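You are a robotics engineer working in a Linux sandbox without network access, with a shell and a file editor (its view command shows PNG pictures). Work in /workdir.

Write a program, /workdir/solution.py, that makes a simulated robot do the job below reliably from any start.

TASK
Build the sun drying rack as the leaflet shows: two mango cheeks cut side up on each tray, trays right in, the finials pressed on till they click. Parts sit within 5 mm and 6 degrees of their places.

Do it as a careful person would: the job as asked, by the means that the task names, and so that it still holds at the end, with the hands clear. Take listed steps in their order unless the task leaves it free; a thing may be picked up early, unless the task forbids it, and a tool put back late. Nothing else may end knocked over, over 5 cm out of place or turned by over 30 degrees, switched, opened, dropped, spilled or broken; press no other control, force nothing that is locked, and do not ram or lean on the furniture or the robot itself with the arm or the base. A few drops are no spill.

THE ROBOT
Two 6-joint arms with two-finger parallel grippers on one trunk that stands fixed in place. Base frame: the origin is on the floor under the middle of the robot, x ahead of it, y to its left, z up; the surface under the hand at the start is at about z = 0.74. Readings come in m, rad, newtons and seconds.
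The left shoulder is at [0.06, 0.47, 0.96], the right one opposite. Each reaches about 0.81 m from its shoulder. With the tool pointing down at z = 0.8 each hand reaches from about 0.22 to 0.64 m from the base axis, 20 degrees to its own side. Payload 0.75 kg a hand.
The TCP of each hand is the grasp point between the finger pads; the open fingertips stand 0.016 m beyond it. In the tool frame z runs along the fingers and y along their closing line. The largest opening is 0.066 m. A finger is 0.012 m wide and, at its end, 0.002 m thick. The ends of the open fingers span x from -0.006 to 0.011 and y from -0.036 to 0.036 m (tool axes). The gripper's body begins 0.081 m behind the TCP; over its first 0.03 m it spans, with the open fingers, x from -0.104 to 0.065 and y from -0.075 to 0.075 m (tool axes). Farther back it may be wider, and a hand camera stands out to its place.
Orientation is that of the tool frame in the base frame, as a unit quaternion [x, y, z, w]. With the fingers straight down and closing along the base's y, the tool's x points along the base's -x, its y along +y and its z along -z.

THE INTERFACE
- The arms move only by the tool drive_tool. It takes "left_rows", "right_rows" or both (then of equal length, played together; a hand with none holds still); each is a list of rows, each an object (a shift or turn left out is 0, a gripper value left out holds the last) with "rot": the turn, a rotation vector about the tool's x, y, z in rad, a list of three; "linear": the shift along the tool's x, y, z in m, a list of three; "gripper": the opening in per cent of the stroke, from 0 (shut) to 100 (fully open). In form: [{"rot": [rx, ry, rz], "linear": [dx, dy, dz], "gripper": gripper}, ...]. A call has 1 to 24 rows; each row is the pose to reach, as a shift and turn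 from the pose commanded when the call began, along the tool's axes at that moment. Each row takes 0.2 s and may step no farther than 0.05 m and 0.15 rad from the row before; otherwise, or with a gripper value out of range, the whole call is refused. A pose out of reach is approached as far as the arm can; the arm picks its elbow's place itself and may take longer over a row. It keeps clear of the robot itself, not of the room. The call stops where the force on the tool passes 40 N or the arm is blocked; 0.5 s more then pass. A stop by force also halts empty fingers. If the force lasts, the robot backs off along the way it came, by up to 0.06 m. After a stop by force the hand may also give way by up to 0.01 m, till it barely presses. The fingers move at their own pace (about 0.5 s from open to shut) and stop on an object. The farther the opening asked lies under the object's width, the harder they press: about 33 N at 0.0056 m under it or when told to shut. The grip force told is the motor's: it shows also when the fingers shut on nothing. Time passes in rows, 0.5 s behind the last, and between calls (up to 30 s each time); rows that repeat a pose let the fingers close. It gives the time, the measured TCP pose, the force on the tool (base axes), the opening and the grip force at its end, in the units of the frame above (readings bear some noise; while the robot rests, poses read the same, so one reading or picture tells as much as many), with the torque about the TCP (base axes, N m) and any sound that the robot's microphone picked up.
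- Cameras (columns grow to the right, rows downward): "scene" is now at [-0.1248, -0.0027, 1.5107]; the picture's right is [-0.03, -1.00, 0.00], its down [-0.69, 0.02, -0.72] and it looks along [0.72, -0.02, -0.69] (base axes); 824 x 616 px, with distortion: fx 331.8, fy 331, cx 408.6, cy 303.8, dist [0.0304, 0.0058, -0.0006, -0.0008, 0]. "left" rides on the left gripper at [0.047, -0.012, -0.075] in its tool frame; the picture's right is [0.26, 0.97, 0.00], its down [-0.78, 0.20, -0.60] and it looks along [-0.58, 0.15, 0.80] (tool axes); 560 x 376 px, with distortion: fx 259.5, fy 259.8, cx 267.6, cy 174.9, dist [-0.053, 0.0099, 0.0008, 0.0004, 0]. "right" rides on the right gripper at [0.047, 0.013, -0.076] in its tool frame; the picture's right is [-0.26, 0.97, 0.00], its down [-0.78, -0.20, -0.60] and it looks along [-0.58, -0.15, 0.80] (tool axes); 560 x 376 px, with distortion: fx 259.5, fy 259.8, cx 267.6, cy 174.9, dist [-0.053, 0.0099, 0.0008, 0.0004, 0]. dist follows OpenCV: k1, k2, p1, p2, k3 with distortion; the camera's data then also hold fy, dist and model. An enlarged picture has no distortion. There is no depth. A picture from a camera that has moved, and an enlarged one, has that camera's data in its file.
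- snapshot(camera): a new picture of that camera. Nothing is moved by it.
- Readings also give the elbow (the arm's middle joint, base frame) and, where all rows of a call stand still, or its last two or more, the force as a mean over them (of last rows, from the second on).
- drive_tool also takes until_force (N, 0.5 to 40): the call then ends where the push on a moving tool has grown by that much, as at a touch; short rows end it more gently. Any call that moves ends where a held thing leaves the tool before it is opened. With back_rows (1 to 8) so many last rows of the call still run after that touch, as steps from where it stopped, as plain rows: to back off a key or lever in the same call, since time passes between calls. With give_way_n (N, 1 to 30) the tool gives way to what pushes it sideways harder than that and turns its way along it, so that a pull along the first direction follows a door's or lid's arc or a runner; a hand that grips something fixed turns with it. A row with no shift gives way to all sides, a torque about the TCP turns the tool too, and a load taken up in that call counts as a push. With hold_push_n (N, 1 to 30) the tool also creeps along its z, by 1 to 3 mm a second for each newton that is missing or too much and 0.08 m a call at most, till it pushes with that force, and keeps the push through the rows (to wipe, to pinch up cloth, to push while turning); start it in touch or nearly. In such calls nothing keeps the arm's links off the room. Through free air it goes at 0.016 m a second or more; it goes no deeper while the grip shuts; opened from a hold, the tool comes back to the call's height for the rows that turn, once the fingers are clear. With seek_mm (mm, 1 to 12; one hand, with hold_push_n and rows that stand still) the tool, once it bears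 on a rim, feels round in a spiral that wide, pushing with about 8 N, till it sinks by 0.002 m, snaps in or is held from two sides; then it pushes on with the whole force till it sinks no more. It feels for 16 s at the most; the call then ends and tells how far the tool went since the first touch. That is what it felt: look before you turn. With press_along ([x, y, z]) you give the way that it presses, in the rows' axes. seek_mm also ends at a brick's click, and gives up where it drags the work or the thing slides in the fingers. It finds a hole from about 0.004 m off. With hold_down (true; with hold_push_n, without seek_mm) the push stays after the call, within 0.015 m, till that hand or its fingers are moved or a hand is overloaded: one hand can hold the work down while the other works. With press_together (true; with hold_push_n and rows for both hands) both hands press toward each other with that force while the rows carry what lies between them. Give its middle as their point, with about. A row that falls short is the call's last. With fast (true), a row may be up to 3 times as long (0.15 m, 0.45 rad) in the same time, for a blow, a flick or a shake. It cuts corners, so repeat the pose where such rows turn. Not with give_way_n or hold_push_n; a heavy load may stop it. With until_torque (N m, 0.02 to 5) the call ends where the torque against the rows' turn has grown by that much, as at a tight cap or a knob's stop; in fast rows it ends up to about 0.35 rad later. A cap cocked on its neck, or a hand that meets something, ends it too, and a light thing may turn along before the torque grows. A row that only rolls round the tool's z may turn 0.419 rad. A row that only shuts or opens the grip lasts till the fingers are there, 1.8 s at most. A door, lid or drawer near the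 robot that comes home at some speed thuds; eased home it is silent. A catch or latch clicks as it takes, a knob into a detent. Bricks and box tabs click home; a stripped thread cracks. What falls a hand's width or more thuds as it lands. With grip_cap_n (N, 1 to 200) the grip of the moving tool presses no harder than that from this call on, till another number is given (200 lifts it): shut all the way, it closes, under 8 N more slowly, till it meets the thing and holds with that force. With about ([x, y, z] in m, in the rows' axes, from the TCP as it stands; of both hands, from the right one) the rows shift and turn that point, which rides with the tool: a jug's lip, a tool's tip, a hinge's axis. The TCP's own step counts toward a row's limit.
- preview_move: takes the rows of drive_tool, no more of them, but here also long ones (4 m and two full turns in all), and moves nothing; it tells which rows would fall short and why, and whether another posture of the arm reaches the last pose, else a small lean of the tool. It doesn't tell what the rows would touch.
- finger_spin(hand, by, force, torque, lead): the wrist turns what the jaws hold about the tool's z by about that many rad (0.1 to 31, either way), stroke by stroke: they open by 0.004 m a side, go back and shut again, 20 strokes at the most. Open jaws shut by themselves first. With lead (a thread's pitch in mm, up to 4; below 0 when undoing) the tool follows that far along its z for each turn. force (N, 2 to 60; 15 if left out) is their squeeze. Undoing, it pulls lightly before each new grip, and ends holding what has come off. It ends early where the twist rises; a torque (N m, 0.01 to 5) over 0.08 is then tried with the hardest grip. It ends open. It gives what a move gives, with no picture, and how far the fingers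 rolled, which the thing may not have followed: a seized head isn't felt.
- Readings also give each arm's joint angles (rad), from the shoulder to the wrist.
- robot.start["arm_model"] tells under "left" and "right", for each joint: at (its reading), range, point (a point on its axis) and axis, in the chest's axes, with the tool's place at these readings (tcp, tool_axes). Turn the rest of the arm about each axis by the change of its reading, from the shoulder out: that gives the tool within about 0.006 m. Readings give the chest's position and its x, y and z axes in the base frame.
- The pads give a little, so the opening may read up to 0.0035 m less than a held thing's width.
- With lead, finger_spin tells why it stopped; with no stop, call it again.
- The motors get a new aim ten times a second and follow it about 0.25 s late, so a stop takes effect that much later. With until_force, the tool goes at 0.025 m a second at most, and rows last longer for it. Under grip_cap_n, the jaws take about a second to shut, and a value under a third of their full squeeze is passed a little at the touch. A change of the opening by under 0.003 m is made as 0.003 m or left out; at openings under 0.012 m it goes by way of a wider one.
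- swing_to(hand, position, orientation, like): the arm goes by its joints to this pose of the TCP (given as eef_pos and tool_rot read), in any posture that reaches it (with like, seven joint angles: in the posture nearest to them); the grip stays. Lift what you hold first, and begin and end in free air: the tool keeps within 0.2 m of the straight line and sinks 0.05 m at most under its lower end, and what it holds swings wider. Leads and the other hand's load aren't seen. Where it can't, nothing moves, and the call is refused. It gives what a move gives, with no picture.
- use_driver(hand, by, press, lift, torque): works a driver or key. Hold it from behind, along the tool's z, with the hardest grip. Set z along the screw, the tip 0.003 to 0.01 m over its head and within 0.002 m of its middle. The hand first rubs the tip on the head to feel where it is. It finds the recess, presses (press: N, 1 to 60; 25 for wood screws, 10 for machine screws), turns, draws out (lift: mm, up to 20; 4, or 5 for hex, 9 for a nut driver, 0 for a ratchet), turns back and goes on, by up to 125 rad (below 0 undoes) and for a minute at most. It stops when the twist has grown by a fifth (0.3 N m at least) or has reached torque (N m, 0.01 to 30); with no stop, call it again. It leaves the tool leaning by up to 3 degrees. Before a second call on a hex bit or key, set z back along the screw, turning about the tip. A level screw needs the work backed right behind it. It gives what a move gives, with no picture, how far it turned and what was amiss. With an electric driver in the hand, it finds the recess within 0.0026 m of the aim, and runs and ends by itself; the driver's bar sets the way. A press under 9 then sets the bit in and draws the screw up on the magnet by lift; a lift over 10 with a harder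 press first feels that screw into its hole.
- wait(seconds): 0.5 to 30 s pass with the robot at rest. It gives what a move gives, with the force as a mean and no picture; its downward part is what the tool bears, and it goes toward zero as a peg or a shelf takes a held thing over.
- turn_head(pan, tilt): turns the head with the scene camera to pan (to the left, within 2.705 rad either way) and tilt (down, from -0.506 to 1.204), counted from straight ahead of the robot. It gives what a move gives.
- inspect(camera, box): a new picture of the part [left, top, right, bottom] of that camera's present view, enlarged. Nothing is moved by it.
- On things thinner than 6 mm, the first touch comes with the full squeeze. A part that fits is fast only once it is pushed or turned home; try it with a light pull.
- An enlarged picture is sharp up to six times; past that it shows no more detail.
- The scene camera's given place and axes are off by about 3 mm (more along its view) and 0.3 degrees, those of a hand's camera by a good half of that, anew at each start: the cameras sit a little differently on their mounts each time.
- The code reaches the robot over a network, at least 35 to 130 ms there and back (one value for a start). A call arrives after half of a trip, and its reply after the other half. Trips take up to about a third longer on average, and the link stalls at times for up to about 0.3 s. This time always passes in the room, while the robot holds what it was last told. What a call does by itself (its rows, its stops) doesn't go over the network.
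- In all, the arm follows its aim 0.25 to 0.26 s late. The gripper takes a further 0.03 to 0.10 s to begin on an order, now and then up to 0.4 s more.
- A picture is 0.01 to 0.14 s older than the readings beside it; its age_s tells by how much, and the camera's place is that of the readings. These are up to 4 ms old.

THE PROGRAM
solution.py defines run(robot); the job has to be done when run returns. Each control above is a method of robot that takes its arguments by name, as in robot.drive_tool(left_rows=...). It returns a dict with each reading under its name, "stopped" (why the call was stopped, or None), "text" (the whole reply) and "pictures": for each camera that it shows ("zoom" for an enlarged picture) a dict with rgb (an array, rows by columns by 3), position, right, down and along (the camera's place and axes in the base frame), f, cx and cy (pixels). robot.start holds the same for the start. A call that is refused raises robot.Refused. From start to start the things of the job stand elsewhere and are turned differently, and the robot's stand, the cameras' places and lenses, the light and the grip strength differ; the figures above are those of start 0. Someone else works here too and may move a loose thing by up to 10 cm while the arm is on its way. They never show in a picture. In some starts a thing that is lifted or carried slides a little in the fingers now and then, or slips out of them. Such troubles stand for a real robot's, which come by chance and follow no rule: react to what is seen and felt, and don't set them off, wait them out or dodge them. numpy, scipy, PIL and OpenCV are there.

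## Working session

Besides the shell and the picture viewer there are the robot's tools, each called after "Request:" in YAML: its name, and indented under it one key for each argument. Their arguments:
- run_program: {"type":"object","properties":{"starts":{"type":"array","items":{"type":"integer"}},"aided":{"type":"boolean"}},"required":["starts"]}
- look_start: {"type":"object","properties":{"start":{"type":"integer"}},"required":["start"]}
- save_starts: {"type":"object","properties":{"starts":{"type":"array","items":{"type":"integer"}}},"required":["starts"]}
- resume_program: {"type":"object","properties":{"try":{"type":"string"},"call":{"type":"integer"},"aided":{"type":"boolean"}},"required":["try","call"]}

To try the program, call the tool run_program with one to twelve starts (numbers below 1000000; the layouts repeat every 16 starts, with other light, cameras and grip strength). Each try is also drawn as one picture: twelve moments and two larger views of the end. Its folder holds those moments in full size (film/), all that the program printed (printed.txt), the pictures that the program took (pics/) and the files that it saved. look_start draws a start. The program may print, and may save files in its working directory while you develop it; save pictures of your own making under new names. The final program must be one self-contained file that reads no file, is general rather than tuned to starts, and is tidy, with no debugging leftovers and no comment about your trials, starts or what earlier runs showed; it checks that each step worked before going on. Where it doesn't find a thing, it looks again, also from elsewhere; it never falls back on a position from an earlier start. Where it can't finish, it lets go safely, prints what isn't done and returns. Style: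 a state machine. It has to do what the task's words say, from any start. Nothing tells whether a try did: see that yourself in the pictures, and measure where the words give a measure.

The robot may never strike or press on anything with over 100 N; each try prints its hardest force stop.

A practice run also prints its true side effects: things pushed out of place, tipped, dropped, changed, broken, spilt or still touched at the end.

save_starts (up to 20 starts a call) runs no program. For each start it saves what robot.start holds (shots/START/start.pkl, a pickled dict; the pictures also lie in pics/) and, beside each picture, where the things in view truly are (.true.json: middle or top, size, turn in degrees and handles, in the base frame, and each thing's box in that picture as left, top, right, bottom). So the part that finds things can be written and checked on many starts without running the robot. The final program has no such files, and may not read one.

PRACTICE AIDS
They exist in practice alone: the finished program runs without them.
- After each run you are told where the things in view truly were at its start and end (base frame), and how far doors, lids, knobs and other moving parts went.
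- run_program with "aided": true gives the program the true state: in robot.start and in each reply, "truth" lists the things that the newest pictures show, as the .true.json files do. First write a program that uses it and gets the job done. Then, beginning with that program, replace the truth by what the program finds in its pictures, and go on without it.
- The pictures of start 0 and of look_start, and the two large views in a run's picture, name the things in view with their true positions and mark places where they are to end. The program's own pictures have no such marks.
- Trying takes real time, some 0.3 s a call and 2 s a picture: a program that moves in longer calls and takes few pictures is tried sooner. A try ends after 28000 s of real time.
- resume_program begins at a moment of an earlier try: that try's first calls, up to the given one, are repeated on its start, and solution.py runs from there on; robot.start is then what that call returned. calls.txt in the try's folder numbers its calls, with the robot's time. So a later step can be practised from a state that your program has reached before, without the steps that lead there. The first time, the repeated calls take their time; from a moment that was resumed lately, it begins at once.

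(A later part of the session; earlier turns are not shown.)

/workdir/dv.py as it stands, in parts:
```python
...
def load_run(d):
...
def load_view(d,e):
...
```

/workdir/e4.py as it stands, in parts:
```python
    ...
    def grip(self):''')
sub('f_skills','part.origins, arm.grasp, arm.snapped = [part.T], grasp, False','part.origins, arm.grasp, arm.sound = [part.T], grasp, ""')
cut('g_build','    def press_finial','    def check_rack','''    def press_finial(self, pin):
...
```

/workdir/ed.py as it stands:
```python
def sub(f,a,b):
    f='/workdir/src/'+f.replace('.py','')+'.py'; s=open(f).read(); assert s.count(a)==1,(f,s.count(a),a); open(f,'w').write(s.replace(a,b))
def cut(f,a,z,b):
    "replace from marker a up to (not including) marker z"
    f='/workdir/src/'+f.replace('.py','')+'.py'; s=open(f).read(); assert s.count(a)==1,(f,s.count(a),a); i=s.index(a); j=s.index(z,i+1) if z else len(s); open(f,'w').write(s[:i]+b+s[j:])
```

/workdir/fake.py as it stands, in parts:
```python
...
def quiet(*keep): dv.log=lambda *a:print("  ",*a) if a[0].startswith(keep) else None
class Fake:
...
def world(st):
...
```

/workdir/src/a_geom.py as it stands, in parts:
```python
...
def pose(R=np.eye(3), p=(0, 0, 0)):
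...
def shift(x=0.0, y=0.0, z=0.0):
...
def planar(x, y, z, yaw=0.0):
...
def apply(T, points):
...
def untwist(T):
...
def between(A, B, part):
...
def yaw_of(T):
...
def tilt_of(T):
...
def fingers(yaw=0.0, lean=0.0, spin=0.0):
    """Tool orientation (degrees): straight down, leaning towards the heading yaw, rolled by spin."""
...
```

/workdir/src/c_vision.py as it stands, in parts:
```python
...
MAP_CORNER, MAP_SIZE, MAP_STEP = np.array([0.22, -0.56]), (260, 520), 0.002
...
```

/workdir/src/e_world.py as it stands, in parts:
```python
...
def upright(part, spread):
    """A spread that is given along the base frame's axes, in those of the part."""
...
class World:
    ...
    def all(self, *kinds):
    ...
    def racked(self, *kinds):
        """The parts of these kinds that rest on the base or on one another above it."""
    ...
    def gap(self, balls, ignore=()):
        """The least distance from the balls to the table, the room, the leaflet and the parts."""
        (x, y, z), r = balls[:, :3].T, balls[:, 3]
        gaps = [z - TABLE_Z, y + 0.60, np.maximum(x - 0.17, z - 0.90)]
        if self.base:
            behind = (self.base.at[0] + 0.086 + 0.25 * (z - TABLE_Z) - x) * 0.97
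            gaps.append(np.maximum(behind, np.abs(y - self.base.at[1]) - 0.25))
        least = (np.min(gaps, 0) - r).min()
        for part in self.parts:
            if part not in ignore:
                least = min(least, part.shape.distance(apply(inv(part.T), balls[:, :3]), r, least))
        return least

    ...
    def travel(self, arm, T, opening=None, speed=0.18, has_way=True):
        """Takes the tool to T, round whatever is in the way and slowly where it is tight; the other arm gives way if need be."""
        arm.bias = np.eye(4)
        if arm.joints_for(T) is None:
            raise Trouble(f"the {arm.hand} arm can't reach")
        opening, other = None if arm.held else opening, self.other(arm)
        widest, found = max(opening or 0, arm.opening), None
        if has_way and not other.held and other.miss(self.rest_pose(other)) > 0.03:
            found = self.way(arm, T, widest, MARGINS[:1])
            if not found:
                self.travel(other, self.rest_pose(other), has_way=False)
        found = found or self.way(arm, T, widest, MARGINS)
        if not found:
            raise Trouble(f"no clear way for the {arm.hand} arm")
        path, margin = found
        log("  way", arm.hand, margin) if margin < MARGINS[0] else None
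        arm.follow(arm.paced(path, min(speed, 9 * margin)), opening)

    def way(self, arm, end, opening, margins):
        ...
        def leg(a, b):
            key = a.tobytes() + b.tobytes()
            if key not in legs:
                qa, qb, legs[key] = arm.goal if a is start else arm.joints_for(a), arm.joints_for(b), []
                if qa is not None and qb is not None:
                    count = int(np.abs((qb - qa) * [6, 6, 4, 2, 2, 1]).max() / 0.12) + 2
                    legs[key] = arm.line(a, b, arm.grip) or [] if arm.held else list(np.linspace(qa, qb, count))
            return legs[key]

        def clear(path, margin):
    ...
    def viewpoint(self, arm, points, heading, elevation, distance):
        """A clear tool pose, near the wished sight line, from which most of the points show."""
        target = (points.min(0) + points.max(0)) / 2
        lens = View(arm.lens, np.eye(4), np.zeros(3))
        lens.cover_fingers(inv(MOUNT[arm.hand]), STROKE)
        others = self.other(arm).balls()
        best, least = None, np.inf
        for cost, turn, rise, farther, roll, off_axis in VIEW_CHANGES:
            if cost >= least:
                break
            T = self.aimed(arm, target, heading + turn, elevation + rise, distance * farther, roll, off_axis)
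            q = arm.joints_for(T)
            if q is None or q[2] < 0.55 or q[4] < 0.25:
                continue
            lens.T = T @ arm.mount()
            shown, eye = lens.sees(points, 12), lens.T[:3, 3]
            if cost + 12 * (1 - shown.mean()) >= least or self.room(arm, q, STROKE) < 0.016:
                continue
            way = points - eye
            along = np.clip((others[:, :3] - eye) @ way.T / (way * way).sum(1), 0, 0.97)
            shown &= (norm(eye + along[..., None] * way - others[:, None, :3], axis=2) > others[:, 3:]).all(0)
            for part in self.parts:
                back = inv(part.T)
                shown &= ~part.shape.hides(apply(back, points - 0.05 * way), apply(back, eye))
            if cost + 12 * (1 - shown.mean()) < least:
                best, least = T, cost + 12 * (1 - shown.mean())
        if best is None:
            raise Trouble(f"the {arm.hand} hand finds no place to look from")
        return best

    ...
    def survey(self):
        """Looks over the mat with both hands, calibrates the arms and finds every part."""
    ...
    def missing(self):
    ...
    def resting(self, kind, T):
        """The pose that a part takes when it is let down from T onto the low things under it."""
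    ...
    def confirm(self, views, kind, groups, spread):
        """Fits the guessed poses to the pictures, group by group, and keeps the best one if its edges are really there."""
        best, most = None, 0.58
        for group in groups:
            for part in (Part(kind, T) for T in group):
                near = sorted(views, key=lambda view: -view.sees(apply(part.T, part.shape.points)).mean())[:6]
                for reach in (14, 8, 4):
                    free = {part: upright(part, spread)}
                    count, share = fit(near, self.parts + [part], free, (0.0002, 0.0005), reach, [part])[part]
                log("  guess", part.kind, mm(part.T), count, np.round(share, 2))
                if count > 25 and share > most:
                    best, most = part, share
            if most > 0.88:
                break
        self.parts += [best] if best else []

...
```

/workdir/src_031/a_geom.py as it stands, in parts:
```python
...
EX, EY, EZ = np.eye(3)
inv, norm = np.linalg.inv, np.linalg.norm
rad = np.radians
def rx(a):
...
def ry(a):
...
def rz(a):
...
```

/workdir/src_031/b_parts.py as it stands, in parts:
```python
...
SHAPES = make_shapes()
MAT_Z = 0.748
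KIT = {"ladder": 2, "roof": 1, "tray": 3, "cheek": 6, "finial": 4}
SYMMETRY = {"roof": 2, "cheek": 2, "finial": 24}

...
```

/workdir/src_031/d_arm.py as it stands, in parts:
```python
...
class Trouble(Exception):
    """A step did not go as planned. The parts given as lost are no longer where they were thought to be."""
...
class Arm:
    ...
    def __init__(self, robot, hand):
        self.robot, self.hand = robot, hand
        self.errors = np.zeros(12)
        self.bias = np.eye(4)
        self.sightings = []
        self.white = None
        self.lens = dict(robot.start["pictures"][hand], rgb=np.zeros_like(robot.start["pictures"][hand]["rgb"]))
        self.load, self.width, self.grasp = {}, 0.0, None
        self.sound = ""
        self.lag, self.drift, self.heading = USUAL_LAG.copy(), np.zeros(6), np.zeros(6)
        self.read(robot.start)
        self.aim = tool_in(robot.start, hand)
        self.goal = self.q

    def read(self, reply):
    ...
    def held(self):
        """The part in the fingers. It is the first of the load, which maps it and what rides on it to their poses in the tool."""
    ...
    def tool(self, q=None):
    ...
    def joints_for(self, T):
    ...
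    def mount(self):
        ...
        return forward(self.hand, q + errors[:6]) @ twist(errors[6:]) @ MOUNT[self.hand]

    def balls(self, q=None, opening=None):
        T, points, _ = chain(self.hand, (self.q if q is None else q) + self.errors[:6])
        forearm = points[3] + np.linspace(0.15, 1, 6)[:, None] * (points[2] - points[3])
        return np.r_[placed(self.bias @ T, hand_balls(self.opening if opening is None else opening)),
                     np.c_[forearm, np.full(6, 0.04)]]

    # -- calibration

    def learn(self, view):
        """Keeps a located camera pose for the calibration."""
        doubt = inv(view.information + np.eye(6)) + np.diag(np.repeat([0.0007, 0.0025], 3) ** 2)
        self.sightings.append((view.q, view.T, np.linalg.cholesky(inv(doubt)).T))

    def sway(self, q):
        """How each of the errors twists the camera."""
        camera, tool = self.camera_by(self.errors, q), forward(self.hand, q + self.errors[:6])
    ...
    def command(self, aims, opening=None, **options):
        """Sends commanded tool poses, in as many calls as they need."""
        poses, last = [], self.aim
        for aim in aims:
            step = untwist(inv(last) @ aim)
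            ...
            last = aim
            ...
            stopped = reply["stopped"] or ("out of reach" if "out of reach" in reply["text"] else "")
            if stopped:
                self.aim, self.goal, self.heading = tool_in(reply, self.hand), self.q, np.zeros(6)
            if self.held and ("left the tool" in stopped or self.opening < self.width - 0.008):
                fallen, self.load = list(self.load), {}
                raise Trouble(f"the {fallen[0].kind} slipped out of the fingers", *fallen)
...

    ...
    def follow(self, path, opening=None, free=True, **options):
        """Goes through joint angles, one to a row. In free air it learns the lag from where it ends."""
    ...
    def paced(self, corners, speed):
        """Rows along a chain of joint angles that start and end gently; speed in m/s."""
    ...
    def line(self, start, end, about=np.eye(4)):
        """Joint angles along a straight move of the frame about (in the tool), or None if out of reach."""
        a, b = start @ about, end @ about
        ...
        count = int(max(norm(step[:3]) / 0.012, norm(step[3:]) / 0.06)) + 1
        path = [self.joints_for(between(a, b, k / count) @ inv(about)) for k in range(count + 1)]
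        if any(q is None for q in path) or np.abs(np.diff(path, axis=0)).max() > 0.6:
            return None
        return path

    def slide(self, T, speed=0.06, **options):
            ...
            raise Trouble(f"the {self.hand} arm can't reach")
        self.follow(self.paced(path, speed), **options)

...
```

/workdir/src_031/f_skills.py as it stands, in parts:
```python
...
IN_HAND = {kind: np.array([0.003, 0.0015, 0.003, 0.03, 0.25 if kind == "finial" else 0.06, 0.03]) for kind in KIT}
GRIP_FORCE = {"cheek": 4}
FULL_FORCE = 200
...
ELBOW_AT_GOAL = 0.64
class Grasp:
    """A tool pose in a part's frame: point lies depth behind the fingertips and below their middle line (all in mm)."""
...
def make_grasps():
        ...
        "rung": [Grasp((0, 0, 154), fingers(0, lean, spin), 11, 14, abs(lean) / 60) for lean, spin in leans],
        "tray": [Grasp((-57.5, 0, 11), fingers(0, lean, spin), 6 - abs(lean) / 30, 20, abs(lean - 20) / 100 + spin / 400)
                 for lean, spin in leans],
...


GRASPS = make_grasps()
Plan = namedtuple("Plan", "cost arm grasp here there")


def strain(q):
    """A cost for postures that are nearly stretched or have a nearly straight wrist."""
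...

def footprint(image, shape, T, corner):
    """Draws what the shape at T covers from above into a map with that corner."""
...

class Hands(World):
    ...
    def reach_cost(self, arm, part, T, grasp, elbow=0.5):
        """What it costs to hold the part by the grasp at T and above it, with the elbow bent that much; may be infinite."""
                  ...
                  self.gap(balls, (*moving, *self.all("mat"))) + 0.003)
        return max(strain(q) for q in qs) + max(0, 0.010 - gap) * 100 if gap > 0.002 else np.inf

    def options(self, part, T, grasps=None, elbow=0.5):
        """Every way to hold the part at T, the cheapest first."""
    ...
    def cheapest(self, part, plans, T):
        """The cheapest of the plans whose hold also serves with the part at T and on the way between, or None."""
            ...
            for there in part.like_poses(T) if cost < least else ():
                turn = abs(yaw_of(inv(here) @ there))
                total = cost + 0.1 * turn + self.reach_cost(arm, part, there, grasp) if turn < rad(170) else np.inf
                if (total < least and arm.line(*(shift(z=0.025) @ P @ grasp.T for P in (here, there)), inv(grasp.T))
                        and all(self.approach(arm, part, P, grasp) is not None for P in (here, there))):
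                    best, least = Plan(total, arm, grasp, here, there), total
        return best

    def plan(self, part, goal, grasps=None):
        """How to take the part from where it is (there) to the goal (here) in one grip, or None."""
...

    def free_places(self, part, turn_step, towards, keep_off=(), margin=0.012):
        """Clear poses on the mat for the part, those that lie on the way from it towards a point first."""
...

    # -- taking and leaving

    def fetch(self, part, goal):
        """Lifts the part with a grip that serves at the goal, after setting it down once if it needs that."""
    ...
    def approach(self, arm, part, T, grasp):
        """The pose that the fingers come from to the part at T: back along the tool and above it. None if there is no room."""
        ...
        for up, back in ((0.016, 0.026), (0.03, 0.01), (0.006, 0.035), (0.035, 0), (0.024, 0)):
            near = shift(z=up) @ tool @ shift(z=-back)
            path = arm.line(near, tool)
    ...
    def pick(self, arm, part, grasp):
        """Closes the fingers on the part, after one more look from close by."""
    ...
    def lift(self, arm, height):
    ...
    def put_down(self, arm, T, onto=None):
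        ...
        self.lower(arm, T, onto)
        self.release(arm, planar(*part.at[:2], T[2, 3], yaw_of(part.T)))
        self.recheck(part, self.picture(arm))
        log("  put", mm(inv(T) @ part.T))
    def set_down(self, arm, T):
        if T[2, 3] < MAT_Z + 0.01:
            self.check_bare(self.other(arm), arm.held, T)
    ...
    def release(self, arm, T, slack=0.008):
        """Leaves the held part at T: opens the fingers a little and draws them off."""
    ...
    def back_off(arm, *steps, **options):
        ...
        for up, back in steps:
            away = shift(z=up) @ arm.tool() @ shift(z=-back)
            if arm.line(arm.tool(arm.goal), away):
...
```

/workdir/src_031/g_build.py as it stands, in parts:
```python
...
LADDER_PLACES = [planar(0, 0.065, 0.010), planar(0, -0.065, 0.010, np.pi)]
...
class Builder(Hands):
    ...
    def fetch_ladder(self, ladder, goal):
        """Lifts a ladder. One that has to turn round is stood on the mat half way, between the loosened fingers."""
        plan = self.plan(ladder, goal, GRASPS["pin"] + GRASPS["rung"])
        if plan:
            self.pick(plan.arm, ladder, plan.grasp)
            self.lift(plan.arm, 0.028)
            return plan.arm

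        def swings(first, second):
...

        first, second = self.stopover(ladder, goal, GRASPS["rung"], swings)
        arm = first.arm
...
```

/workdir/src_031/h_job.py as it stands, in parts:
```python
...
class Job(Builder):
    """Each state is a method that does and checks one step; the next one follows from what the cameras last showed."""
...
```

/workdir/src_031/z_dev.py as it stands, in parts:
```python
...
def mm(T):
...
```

View /workdir/pics/a.png

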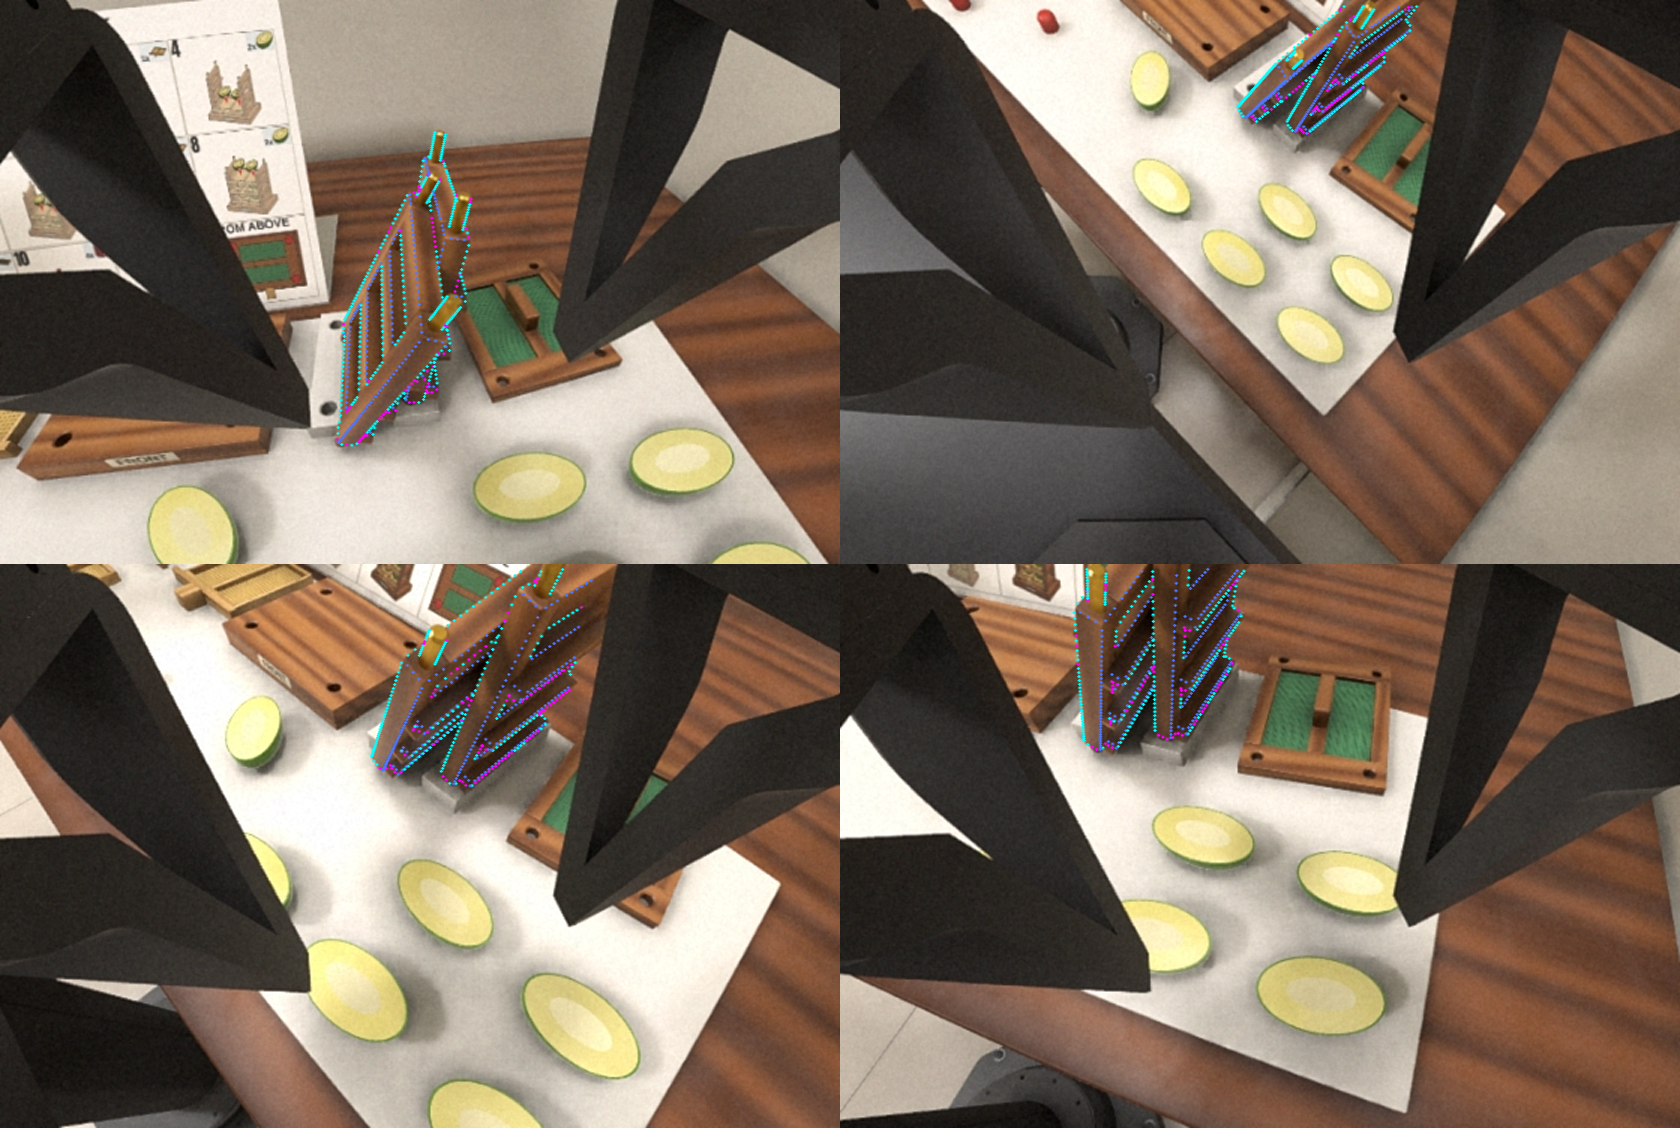

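```bash
cd /workdir && cat > t34.py <<'E'
exec(open('fake.py').read())
guesses=[]
dv.log=lambda *a:guesses.append(a[-1]) if a[:2]==('  guess','ladder') else None
for d in sys.argv[1:]:
    st=int(d.split('start')[1]); V,C=load_run(d)
    last=int(sorted(glob.glob(f'runs/{d}/ck_*'))[1].split('ck_')[1][:4])
    w=Job(Fake(st)); views=[]
    for e in V:
        if e['n']<=last:
            v=load_view(d,e); v.arm=getattr(w,e['hand']); v.entry=e; v.T=e['model']; views.append(v)
    w.look_round=lambda:views; t=time.time(); guesses.clear()
    w.survey(); ref=[p for p in views[0].scene if p.kind=='ladder']
    print(d,round(time.time()-t),w.missing(),[min((mm(inv(p.T)@l.T) for p in ref),key=norm)[[0,1,5]] for l in w.all('ladder')],np.array(guesses).round(2).tolist(),flush=True)
E
R=$(ls -d runs/030_* runs/031_* | sed 's/runs.//' | grep -v start40); (OMP_NUM_THREADS=1 python3 t34.py $(echo $R | cut -d' ' -f1-10) > o1.txt 2>&1 &  OMP_NUM_THREADS=1 python3 t34.py $(echo $R | cut -d' ' -f11-19) > o2.txt 2>&1; wait); cat o1.txt o2.txt | cut -c1-220
```

```text
030_start32 26 [] [array([ 0., -0., -0.]), array([ 0., -0., -0.])] [0.78, 0.65, 0.78, 0.65, 0.78, 0.65, 0.64, 0.85, 0.64, 0.84, 0.32, 0.35]
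030_start33 25 [] [array([-0.,  0.,  0.]), array([-0.,  0., -0.])] [0.61, 0.76, 0.62, 0.76, 0.25, 0.22, 0.65, 0.81, 0.38, 0.32, 0.65, 0.81]
030_start34 26 [] [array([0., 0., 0.]), array([0., 0., 0.])] [0.59, 0.73, 0.33, 0.31, 0.59, 0.73, 0.69, 0.81, 0.69, 0.82, 0.69, 0.81]
030_start35 26 [] [array([-0., -0., -0.]), array([-0., -0., -0.])] [0.52, 0.69, 0.53, 0.68, 0.52, 0.68, 0.4, 0.72, 0.42, 0.72, 0.43, 0.72]
030_start36 23 [] [array([-0., -0., -0.]), array([-0., -0., -0.])] [0.58, 0.76, 0.58, 0.76, 0.58, 0.77, 0.45, 0.74, 0.45, 0.74, 0.38, 0.35]
030_start37 26 [] [array([-0.,  0.,  0.]), array([ 0.,  0., -0.])] [0.69, 0.57, 0.69, 0.54, 0.32, 0.31, 0.59, 0.77, 0.59, 0.77, 0.31, 0.32]
030_start38 25 [] [array([ 0., -0.,  0.]), array([ 0., -0.,  0.])] [0.76, 0.66, 0.77, 0.66, 0.76, 0.66, 0.83, 0.67, 0.34, 0.34, 0.84, 0.66]
030_start39 27 [] [array([-0.,  0., -0.]), array([-0.,  0., -0.])] [0.75, 0.62, 0.75, 0.62, 0.3, 0.32, 0.7, 0.82, 0.71, 0.83, 0.71, 0.83]
030_start41 26 [] [array([-0., -0., -0.]), array([-0., -0., -0.])] [0.64, 0.78, 0.64, 0.78, 0.65, 0.78, 0.81, 0.64, 0.81, 0.66, 0.3, 0.36]
030_start42 26 [] [array([-0., -0.,  0.]), array([-0., -0., -0.])] [0.53, 0.66, 0.54, 0.66, 0.29, 0.28, 0.61, 0.77, 0.61, 0.77, 0.61, 0.77]
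030_start43 26 [] [array([ 0., -0.,  0.]), array([ 0., -0.,  0.])] [0.52, 0.7, 0.52, 0.7, 0.52, 0.7, 0.78, 0.63, 0.78, 0.63, 0.78, 0.63]
031_start48 27 [] [array([-0., -0., -0.]), array([-0., -0.,  0.])] [0.58, 0.72, 0.58, 0.72, 0.31, 0.32, 0.84, 0.69, 0.84, 0.69, 0.84, 0.69]
031_start49 25 [] [array([-0., -0., -0.]), array([-0., -0., -0.])] [0.73, 0.62, 0.74, 0.62, 0.74, 0.62, 0.66, 0.82, 0.66, 0.82, 0.36, 0.34]
031_start51 24 [] [array([-0., -0.,  0.]), array([-0., -0., -0.])] [0.51, 0.71, 0.45, 0.72, 0.53, 0.72, 0.64, 0.8, 0.64, 0.8, 0.62, 0.8]
031_start53 25 [] [array([-0.,  0.,  0.]), array([-0.,  0., -0.])] [0.62, 0.8, 0.62, 0.8, 0.34, 0.34, 0.84, 0.65, 0.81, 0.65, 0.38, 0.39]
031_start54 26 [] [array([-0., -0., -0.]), array([-0., -0., -0.])] [0.76, 0.64, 0.76, 0.64, 0.3, 0.29, 0.84, 0.68, 0.35, 0.32, 0.86, 0.67]
031_start58 26 [] [array([ 0.1,  0.1, -0. ]), array([0. , 0.1, 0. ])] [0.51, 0.65, 0.53, 0.65, 0.28, 0.28, 0.59, 0.74, 0.59, 0.74, 0.27, 0.33]
031_start60 25 [] [array([-0., -0., -0.]), array([-0., -0., -0.])] [0.65, 0.79, 0.65, 0.79, 0.65, 0.79, 0.82, 0.64, 0.83, 0.64, 0.35, 0.32]
031_start61 27 [] [array([0., 0., 0.]), array([ 0.,  0., -0.])] [0.56, 0.7, 0.56, 0.7, 0.36, 0.3, 0.22, 0.24, 0.29, 0.19, 0.24, 0.26, 0.62, 0.8, 0.62, 0.8, 0.61, 0.8]
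```

```bash
cd /workdir && cat > e5.py <<'E'
from ed import *
sub('e_world','''        best, most = None, 0.58
''','''        best, most = None, 0.48 if kind == "ladder" else 0.58
''')
sub('f_skills','''        "tray": [Grasp((-57.5''','''        "face": [Grasp((0, 0, 154.2), fingers(side + lean, 90, spin + 90), 4.5 - abs(lean) / 20, 17.5, 1 + abs(lean) / 60, 13)
                 for lean, spin in leans for side in (90, -90) if lean % 10 == 0],
        "tray": [Grasp((-57.5''')
sub('f_skills','''GRASPS = make_grasps()
''','''GRASPS = make_grasps()
GRASPS["ladder"] = GRASPS["pin"] + GRASPS["rung"] + GRASPS["face"]
''')
sub('f_skills','turn = abs(yaw_of(inv(here) @ there))','turn = norm(untwist(inv(here) @ there)[3:])')
E
python3 e5.py; cat > t35.py <<'E'
exec(open('fake.py').read())
quiet('TROUBLE')
rng=np.random.default_rng(int(sys.argv[1]))
def fallen(w,l):
    while 1:
        b=w.base.at; foot=(rng.uniform(b[0]-.17,b[0]+.01),rng.uniform(b[1]-.25,b[1]+.05))
        yaw=rng.normal(0,.4) if rng.random()<.5 else rng.uniform(-np.pi,np.pi)
        T=planar(*foot,MAT_Z,yaw)@pose(rx(rng.choice([1,-1])*np.pi/2))
        w.parts.remove(l); T=w.resting('ladder',T); pts=apply(T,l.shape.points)
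        ok=w.gap(np.c_[pts,0*pts[:,0]],w.all('mat','base','cheek','finial','tray','roof','holder'))>0 and pts[:,0].min()>.27
        w.parts.append(l)
        if ok: return T
def scene(k):
    st=int(rng.integers(16)); w=world(st); a,b=w.all('ladder'); second=k%2
    if second: a.T=w.base.T@LADDER_PLACES[0]
    l=b if second else a; l.T=fallen(w,l); return st,w,l,second
if __name__=='__main__':
  for k in range(int(sys.argv[2])):
    st,w,l,second=scene(k); t=time.time()
    ps=[w.plan(l,w.base.T@P) for P in LADDER_PLACES[second:]]
    up=l.T[:3,2]
    print(st,second,'top at',(apply(l.T,.154*EZ)-w.base.at).round(2),'head',round(np.degrees(np.arctan2(up[1],up[0]))),'ledges','up' if l.T[2,1]<0 else 'down','n',len(w.options(l,l.T)),[p and (p.arm.hand,round(p.cost,1)) for p in ps],round(time.time()-t),flush=True)
E
export OMP_NUM_THREADS=1; python3 t35.py 1 20 > o1.txt 2>&1 & python3 t35.py 2 20 > o2.txt 2>&1; wait; cat o1.txt o2.txt | sed 's/np.float64//g'
```

```text
7 0 top at [-0.07 -0.15  0.04] head -82 ledges down n 10 [None, None] 0
0 1 top at [-0.04 -0.24  0.03] head -94 ledges down n 15 [None] 0
4 0 top at [-0.07 -0.02  0.03] head 93 ledges up n 44 [('right', (1.2)), None] 0
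8 1 top at [-0.18 -0.14  0.03] head 156 ledges up n 22 [None] 0
12 0 top at [-0.08 -0.15  0.04] head -70 ledges down n 11 [None, None] 0
13 1 top at [-0.2  -0.06  0.03] head -168 ledges down n 29 [('right', (1.7))] 0
7 0 top at [-0.18  0.08  0.03] head 144 ledges down n 23 [('left', (1.3)), None] 0
0 1 top at [-0.16  0.15  0.02] head 90 ledges up n 23 [None] 0
5 0 top at [-0.04 -0.04  0.03] head 88 ledges up n 14 [('right', (1.9)), None] 0
4 1 top at [-0.16 -0.02  0.01] head 138 ledges up n 23 [None] 0
1 0 top at [-0.02  0.04  0.03] head 55 ledges up n 9 [None, None] 0
1 1 top at [-0.13 -0.38  0.04] head -94 ledges down n 14 [('right', (1.3))] 0
2 0 top at [-0.17  0.01  0.01] head 101 ledges up n 24 [('right', (1.5)), None] 0
9 1 top at [-0.18 -0.1   0.02] head -140 ledges down n 24 [('right', (1.5))] 0
4 0 top at [-0.07 -0.37  0.03] head -77 ledges down n 14 [None, None] 0
2 1 top at [ 0.04 -0.05  0.04] head 9 ledges down n 0 [None] 0
2 0 top at [-0.17 -0.02  0.02] head 159 ledges up n 24 [('right', (1.4)), ('left', (1.6))] 0
5 1 top at [-0.15  0.05  0.03] head 89 ledges up n 44 [None] 0
14 0 top at [-0.05 -0.01  0.03] head 99 ledges up n 48 [('right', (1.3)), None] 0
14 1 top at [-0.06 -0.27  0.03] head -114 ledges down n 22 [('right', (1.3))] 0
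13 0 top at [-0.01 -0.12  0.04] head -49 ledges down n 2 [None, None] 0
13 1 top at [-0.1  -0.08  0.04] head 77 ledges up n 83 [None] 0
4 0 top at [-0.07  0.01  0.02] head 62 ledges up n 1 [None, None] 0
3 1 top at [-0.1   0.01  0.04] head 129 ledges down n 7 [('right', (1.7))] 0
7 0 top at [-0.01  0.11  0.04] head 36 ledges down n 11 [None, None] 0
9 1 top at [-0.21 -0.2   0.03] head -140 ledges up n 65 [None] 0
3 0 top at [-0.2  -0.12  0.03] head 168 ledges down n 20 [None, ('right', (2.6))] 0
1 1 top at [-0.15 -0.19  0.02] head -88 ledges down n 13 [None] 0
13 0 top at [-0.15 -0.35  0.03] head -94 ledges down n 8 [None, None] 0
1 1 top at [-0.15 -0.31  0.04] head -146 ledges down n 24 [('right', (1.2))] 0
9 0 top at [-0.15  0.17  0.02] head 118 ledges up n 31 [None, ('left', (1.6))] 0
14 1 top at [-0.18  0.15  0.01] head 130 ledges up n 23 [None] 0
15 0 top at [-0.11 -0.02  0.03] head 69 ledges up n 44 [('right', (1.5)), None] 0
1 1 top at [-0.08 -0.08  0.05] head -57 ledges down n 14 [None] 0
0 0 top at [-0.22 -0.24  0.03] head -126 ledges down n 22 [None, None] 0
0 1 top at [-0.13 -0.16  0.03] head -114 ledges down n 22 [('right', (1.3))] 0
7 0 top at [-0.1   0.01  0.03] head 107 ledges up n 42 [('right', (1.4)), None] 0
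13 1 top at [-0.15 -0.14  0.04] head -121 ledges down n 23 [('right', (1.3))] 0
9 0 top at [ 0.06 -0.38  0.02] head -70 ledges down n 10 [None, None] 0
11 1 top at [ 0.01 -0.2   0.02] head -85 ledges down n 12 [None] 0
```

```bash
cd /workdir
grep -n "face\b" src/f_skills.py | head -3; cat > e5.py <<'E'
from ed import *
# lines may start just out of range
sub('d_arm','''        path = [self.joints_for(between(a, b, k / count) @ inv(about)) for k in range(count + 1)]
        if any(q is None for q in path) or np.abs(np.diff(path, axis=0)).max() > 0.6:
            return None
''','''        path = [self.joints_for(between(a, b, k / count) @ inv(about)) for k in range(count + 1)]
        path = [q for q in path[:-1][:2] if q is not None] + path[min(2, count):]
        if any(q is None for q in path) or np.abs(np.diff(path, axis=0)).max(initial=0) > 0.6:
            return None
''')
sub('d_arm','''(in the tool), or None if out of reach."""''','''(in the tool), or None if it leaves the arm's reach."""''')
sub('d_arm','self.follow(self.paced(path, speed), **options)','self.follow(self.paced([self.goal, *path], speed), **options)')
sub('e_world','arm.follow(arm.paced(path, min(speed, 9 * margin)), opening)','arm.follow(arm.paced([arm.goal, *path], min(speed, 9 * margin)), opening)')
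# postures where the arm was stopped are shunned
sub('d_arm','''        self.sound = ""
        self.lag''','''        self.sound, self.snags = "", []
        self.lag''')
sub('d_arm','''            if stopped:
                raise Trouble(f"the {self.hand} arm was stopped: {stopped}")
''','''            if stopped:
                self.snags.append(self.q)
                raise Trouble(f"the {self.hand} arm was stopped: {stopped}")
''')
sub('d_arm','''    # -- calibration
''','''    def dread(self, q):
        """A cost for postures like those in which the arm has been stopped."""
        return sum(max(0, 1 - norm((q - snag) * [2, 2, 2, 0.5, 1, 0.5]) / 0.6) for snag in self.snags) * 3

    # -- calibration
''')
sub('f_skills','return max(strain(q) for q in qs) + max(0','return max(strain(q) + arm.dread(q) for q in qs) + max(0')
sub('e_world','''            lens.T = T @ arm.mount()
''','''            lens.T, cost = T @ arm.mount(), cost + arm.dread(q)
''')
sub('e_world','np.maximum(x - 0.17, z - 0.90)','np.maximum(x - 0.19, z - 0.90)')
# parts that need not stay level may be swung by the joints
sub('e_world','''                    count = int(np.abs((qb - qa) * [6, 6, 4, 2, 2, 1]).max() / 0.12) + 2
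                    legs[key] = arm.line(a, b, arm.grip) or [] if arm.held else list(np.linspace(qa, qb, count))
''','''                    count = int(np.abs((qb - qa) * [6, 6, 4, 2, 2, 1 + bool(arm.held)]).max() / 0.12) + 2
                    swing = [] if arm.held and arm.held.kind in KEPT_LEVEL else list(np.linspace(qa, qb, count))
                    legs[key] = arm.held and arm.line(a, b, arm.grip) or swing
''')
sub('b_parts','SYMMETRY = {','KEPT_LEVEL = ("tray", "cheek", "roof")\nSYMMETRY = {')
sub('f_skills','''                total = cost + 0.1 * turn + self.reach_cost(arm, part, there, grasp) if turn < rad(170) else np.inf
                if (total < least and arm.line(*(shift(z=0.025) @ P @ grasp.T for P in (here, there)), inv(grasp.T))
                        and all(self.approach(arm, part, P, grasp) is not None for P in (here, there))):
                    best, least = Plan(total, arm, grasp, here, there), total
''','''                total = cost + 0.1 * turn + self.reach_cost(arm, part, there, grasp)
                ends = [shift(z=0.025) @ P @ grasp.T for P in (here, there)]
                if total < least and not (turn < rad(170) and arm.line(*ends, inv(grasp.T))):
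                    total += np.inf if part.kind in KEPT_LEVEL else 1.5
                if total < least and all(self.approach(arm, part, P, grasp) is not None for P in (here, there)):
                    best, least = Plan(total, arm, grasp, here, there), total
''')
sub('f_skills','''def footprint(''','''def drawn_back(tool, up, back):
    """The tool's pose moved back along the fingers, and upwards as far as that keeps them off what lies between them."""
    return tool @ shift(*up * tool[2, :3] * [1, 0, 1] - back * EZ)


def footprint(''')
sub('f_skills','near = shift(z=up) @ tool @ shift(z=-back)','near = drawn_back(tool, up, back)')
sub('f_skills','away = shift(z=up) @ arm.tool() @ shift(z=-back)','away = shift(z=up) @ arm.tool() @ shift(z=-back) if arm.held else drawn_back(arm.tool(), up, back)')
E
python3 e5.py; export OMP_NUM_THREADS=1; python3 t35.py 1 20 > o1.txt 2>&1 & python3 t35.py 2 20 > o2.txt 2>&1; wait; cat o1.txt o2.txt | sed 's/np.float64//g' | grep -E "\[None, None\]|\[None\]|Error|line"
```

```text
27:        "face": [Grasp((0, 0, 154.2), fingers(side + lean, 90, spin + 90), 4.5 - abs(lean) / 20, 17.5, 1 + abs(lean) / 60, 13)
46:GRASPS["ladder"] = GRASPS["pin"] + GRASPS["rung"] + GRASPS["face"]
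7 0 top at [-0.07 -0.15  0.04] head -82 ledges down n 10 [None, None] 0
8 1 top at [-0.18 -0.14  0.03] head 156 ledges up n 19 [None] 0
12 0 top at [-0.08 -0.15  0.04] head -70 ledges down n 11 [None, None] 0
0 1 top at [-0.16  0.15  0.02] head 90 ledges up n 20 [None] 0
4 1 top at [-0.16 -0.02  0.01] head 138 ledges up n 19 [None] 0
1 0 top at [-0.02  0.04  0.03] head 55 ledges up n 9 [None, None] 0
4 0 top at [-0.07 -0.37  0.03] head -77 ledges down n 14 [None, None] 0
2 1 top at [ 0.04 -0.05  0.04] head 9 ledges down n 0 [None] 0
5 1 top at [-0.15  0.05  0.03] head 89 ledges up n 44 [None] 0
13 0 top at [-0.01 -0.12  0.04] head -49 ledges down n 2 [None, None] 0
13 1 top at [-0.1  -0.08  0.04] head 77 ledges up n 73 [None] 0
4 0 top at [-0.07  0.01  0.02] head 62 ledges up n 1 [None, None] 0
7 0 top at [-0.01  0.11  0.04] head 36 ledges down n 11 [None, None] 0
9 1 top at [-0.21 -0.2   0.03] head -140 ledges up n 64 [None] 0
14 1 top at [-0.18  0.15  0.01] head 130 ledges up n 19 [None] 0
0 0 top at [-0.22 -0.24  0.03] head -126 ledges down n 20 [None, None] 0
9 0 top at [ 0.06 -0.38  0.02] head -70 ledges down n 10 [None, None] 0
```

```bash
cd /workdir && cat > e5.py <<'E'
from ed import *
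sub('f_skills','''GRIP_FORCE = {''','''# How parts may be laid on the mat between two grips, if not just upright.
ATTITUDES = {"ladder": [shift(z=z) @ pose(rx(rad(turn))) @ shift(z=-0.093) for z, turn in ((0.007, -90), (0.017, 90))],
             "finial": [np.eye(4), shift(z=0.0098) @ pose(ry(np.pi / 2)) @ shift(z=-0.01)]}
GRIP_FORCE = {''')
cut('f_skills','    def free_places(','    # -- taking and leaving','''    def free_places(self, part, turn_step, towards, keep_off=(), attitude=np.eye(4)):
        """Clear poses on the mat for the part, those that lie on the way from it towards a point first."""
        taken = 1 - footprint(np.zeros(MAP_SIZE, np.uint8), SHAPES["mat"], self.base.T, MAP_CORNER)
        for other in (*self.parts, *keep_off):
            if other is not part and other.kind != "mat":
                footprint(taken, other.shape, other.T, MAP_CORNER)
        clear = cv2.distanceTransform(1 - taken, cv2.DIST_L2, 5) * MAP_STEP
        found, symmetry = [], part.symmetry if tilt_of(attitude) < 0.1 else 1
        for yaw in yaw_of(self.base.T) + rad(np.arange(0, 360 / symmetry, turn_step)):
            outline = footprint(np.zeros((121, 121), np.uint8), part.shape, planar(0, 0, 0, yaw) @ attitude, -60 * MAP_STEP)
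            cells = cv2.erode(clear, outline).reshape(26, 10, 52, 10).transpose(0, 2, 1, 3).reshape(26, 52, 100)
            for i, j in np.argwhere(cells.max(2) >= 0.012):
                at = MAP_CORNER + MAP_STEP * (np.array([i, j]) * 10 + divmod(cells[i, j].argmax(), 10))
                detour = norm(at - part.at[:2]) + 1.5 * norm(at - towards[:2])
                found.append((detour - 8 * min(cells[i, j].max(), 0.03), planar(*at, MAT_Z, yaw) @ attitude))
        return [T for _, T in sorted(found, key=lambda item: item[0])]

    def stopover(self, part, goal, grasps=None, suits=lambda first, second: True, attitudes=None):
        """Plans from where the part is to a free spot where it can change grips, and from the goal back to that spot."""
        starts, ends, found = self.options(part, part.T, grasps), self.options(part, goal, grasps, ELBOW_AT_GOAL), []
        perches = [roof.T @ shift(0, y, 0.009) for roof in self.racked("roof") for y in (0.065, -0.065) if part.kind == "finial"]
        for attitude in attitudes or ATTITUDES.get(part.kind, [np.eye(4)]):
            for spot in self.free_places(part, 30, goal[:3, 3], (), attitude) + perches if starts and not found else ():
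                second = self.cheapest(part, ends, spot)
                first = second and self.cheapest(part, [plan for plan in starts if suits(plan, second)], spot)
                if first:
                    found.append((first.cost + second.cost + 0.05 * len(found), first, second))
                    if len(found) > 10:
                        break
        if not found:
            raise Trouble(f"no way to bring the {part.kind} to its place", part)
        return min(found, key=lambda item: item[0])[1:]

''')
sub('f_skills','''        self.release(arm, planar(*part.at[:2], T[2, 3], yaw_of(part.T)))
''','''        self.release(arm, pose(rz(yaw_of(part.T @ inv(T))) @ T[:3, :3], (*part.at[:2], T[2, 3])))
''')
sub('f_skills','if T[2, 3] < MAT_Z + 0.01:','if T[2, 3] < MAT_Z + 0.03:')
sub('g_build','''        plan = self.plan(ladder, goal, GRASPS["pin"] + GRASPS["rung"])
        if plan:
            self.pick(plan.arm, ladder, plan.grasp)
            self.lift(plan.arm, 0.028)
            return plan.arm
''','''        if tilt_of(ladder.T) > rad(45) or self.plan(ladder, goal):
            return self.fetch(ladder, goal)
''')
sub('g_build','GRASPS["rung"], swings)','GRASPS["rung"], swings, [np.eye(4)])')
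E
python3 e5.py; python3 - <<'E'
s=open('/workdir/t35.py').read()
s=s.replace("    up=l.T[:3,2]\n","""    up=l.T[:3,2]; extra=''
    if not ps[0]:
        try: f,g=w.stopover(l,w.base.T@LADDER_PLACES[second]); extra=f'via {f.arm.hand} {g.arm.hand} {f.cost+g.cost:.1f}'
        except Trouble: extra='NONE %s'%[len(w.free_places(l,30,l.at,(),A)) for A in ATTITUDES['ladder']]
""").replace("round(time.time()-t),flush","extra,round(time.time()-t),flush")
open('/workdir/t35.py','w').write(s)
E
export OMP_NUM_THREADS=1; python3 t35.py 1 20 > o1.txt 2>&1 & python3 t35.py 2 20 > o2.txt 2>&1; wait; cat o1.txt o2.txt | sed 's/np.float64//g' | grep -E "via|NONE|Error|line"
```

```text
7 0 top at [-0.07 -0.15  0.04] head -82 ledges down n 10 [None, None] NONE [0, 0] 2
8 1 top at [-0.18 -0.14  0.03] head 156 ledges up n 19 [None] NONE [0, 0] 2
12 0 top at [-0.08 -0.15  0.04] head -70 ledges down n 11 [None, None] NONE [0, 0] 2
0 1 top at [-0.16  0.15  0.02] head 90 ledges up n 20 [None] NONE [0, 0] 2
4 1 top at [-0.16 -0.02  0.01] head 138 ledges up n 19 [None] NONE [0, 0] 2
1 0 top at [-0.02  0.04  0.03] head 55 ledges up n 9 [None, None] NONE [0, 0] 2
4 0 top at [-0.07 -0.37  0.03] head -77 ledges down n 14 [None, None] NONE [0, 0] 2
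2 1 top at [ 0.04 -0.05  0.04] head 9 ledges down n 0 [None] NONE [0, 0] 1
5 1 top at [-0.15  0.05  0.03] head 89 ledges up n 44 [None] NONE [0, 0] 2
13 0 top at [-0.01 -0.12  0.04] head -49 ledges down n 2 [None, None] NONE [0, 0] 2
13 1 top at [-0.1  -0.08  0.04] head 77 ledges up n 73 [None] NONE [0, 0] 2
4 0 top at [-0.07  0.01  0.02] head 62 ledges up n 1 [None, None] NONE [0, 0] 2
7 0 top at [-0.01  0.11  0.04] head 36 ledges down n 11 [None, None] NONE [0, 0] 2
9 1 top at [-0.21 -0.2   0.03] head -140 ledges up n 64 [None] NONE [0, 0] 2
13 0 top at [-0.15 -0.35  0.03] head -94 ledges down n 8 [None, ('right', (4.1))] NONE [0, 0] 2
9 0 top at [-0.15  0.17  0.02] head 118 ledges up n 26 [None, ('left', (1.6))] NONE [0, 0] 2
14 1 top at [-0.18  0.15  0.01] head 130 ledges up n 19 [None] NONE [0, 0] 2
0 0 top at [-0.22 -0.24  0.03] head -126 ledges down n 20 [None, None] NONE [0, 0] 2
9 0 top at [ 0.06 -0.38  0.02] head -70 ledges down n 10 [None, None] NONE [0, 0] 2
```

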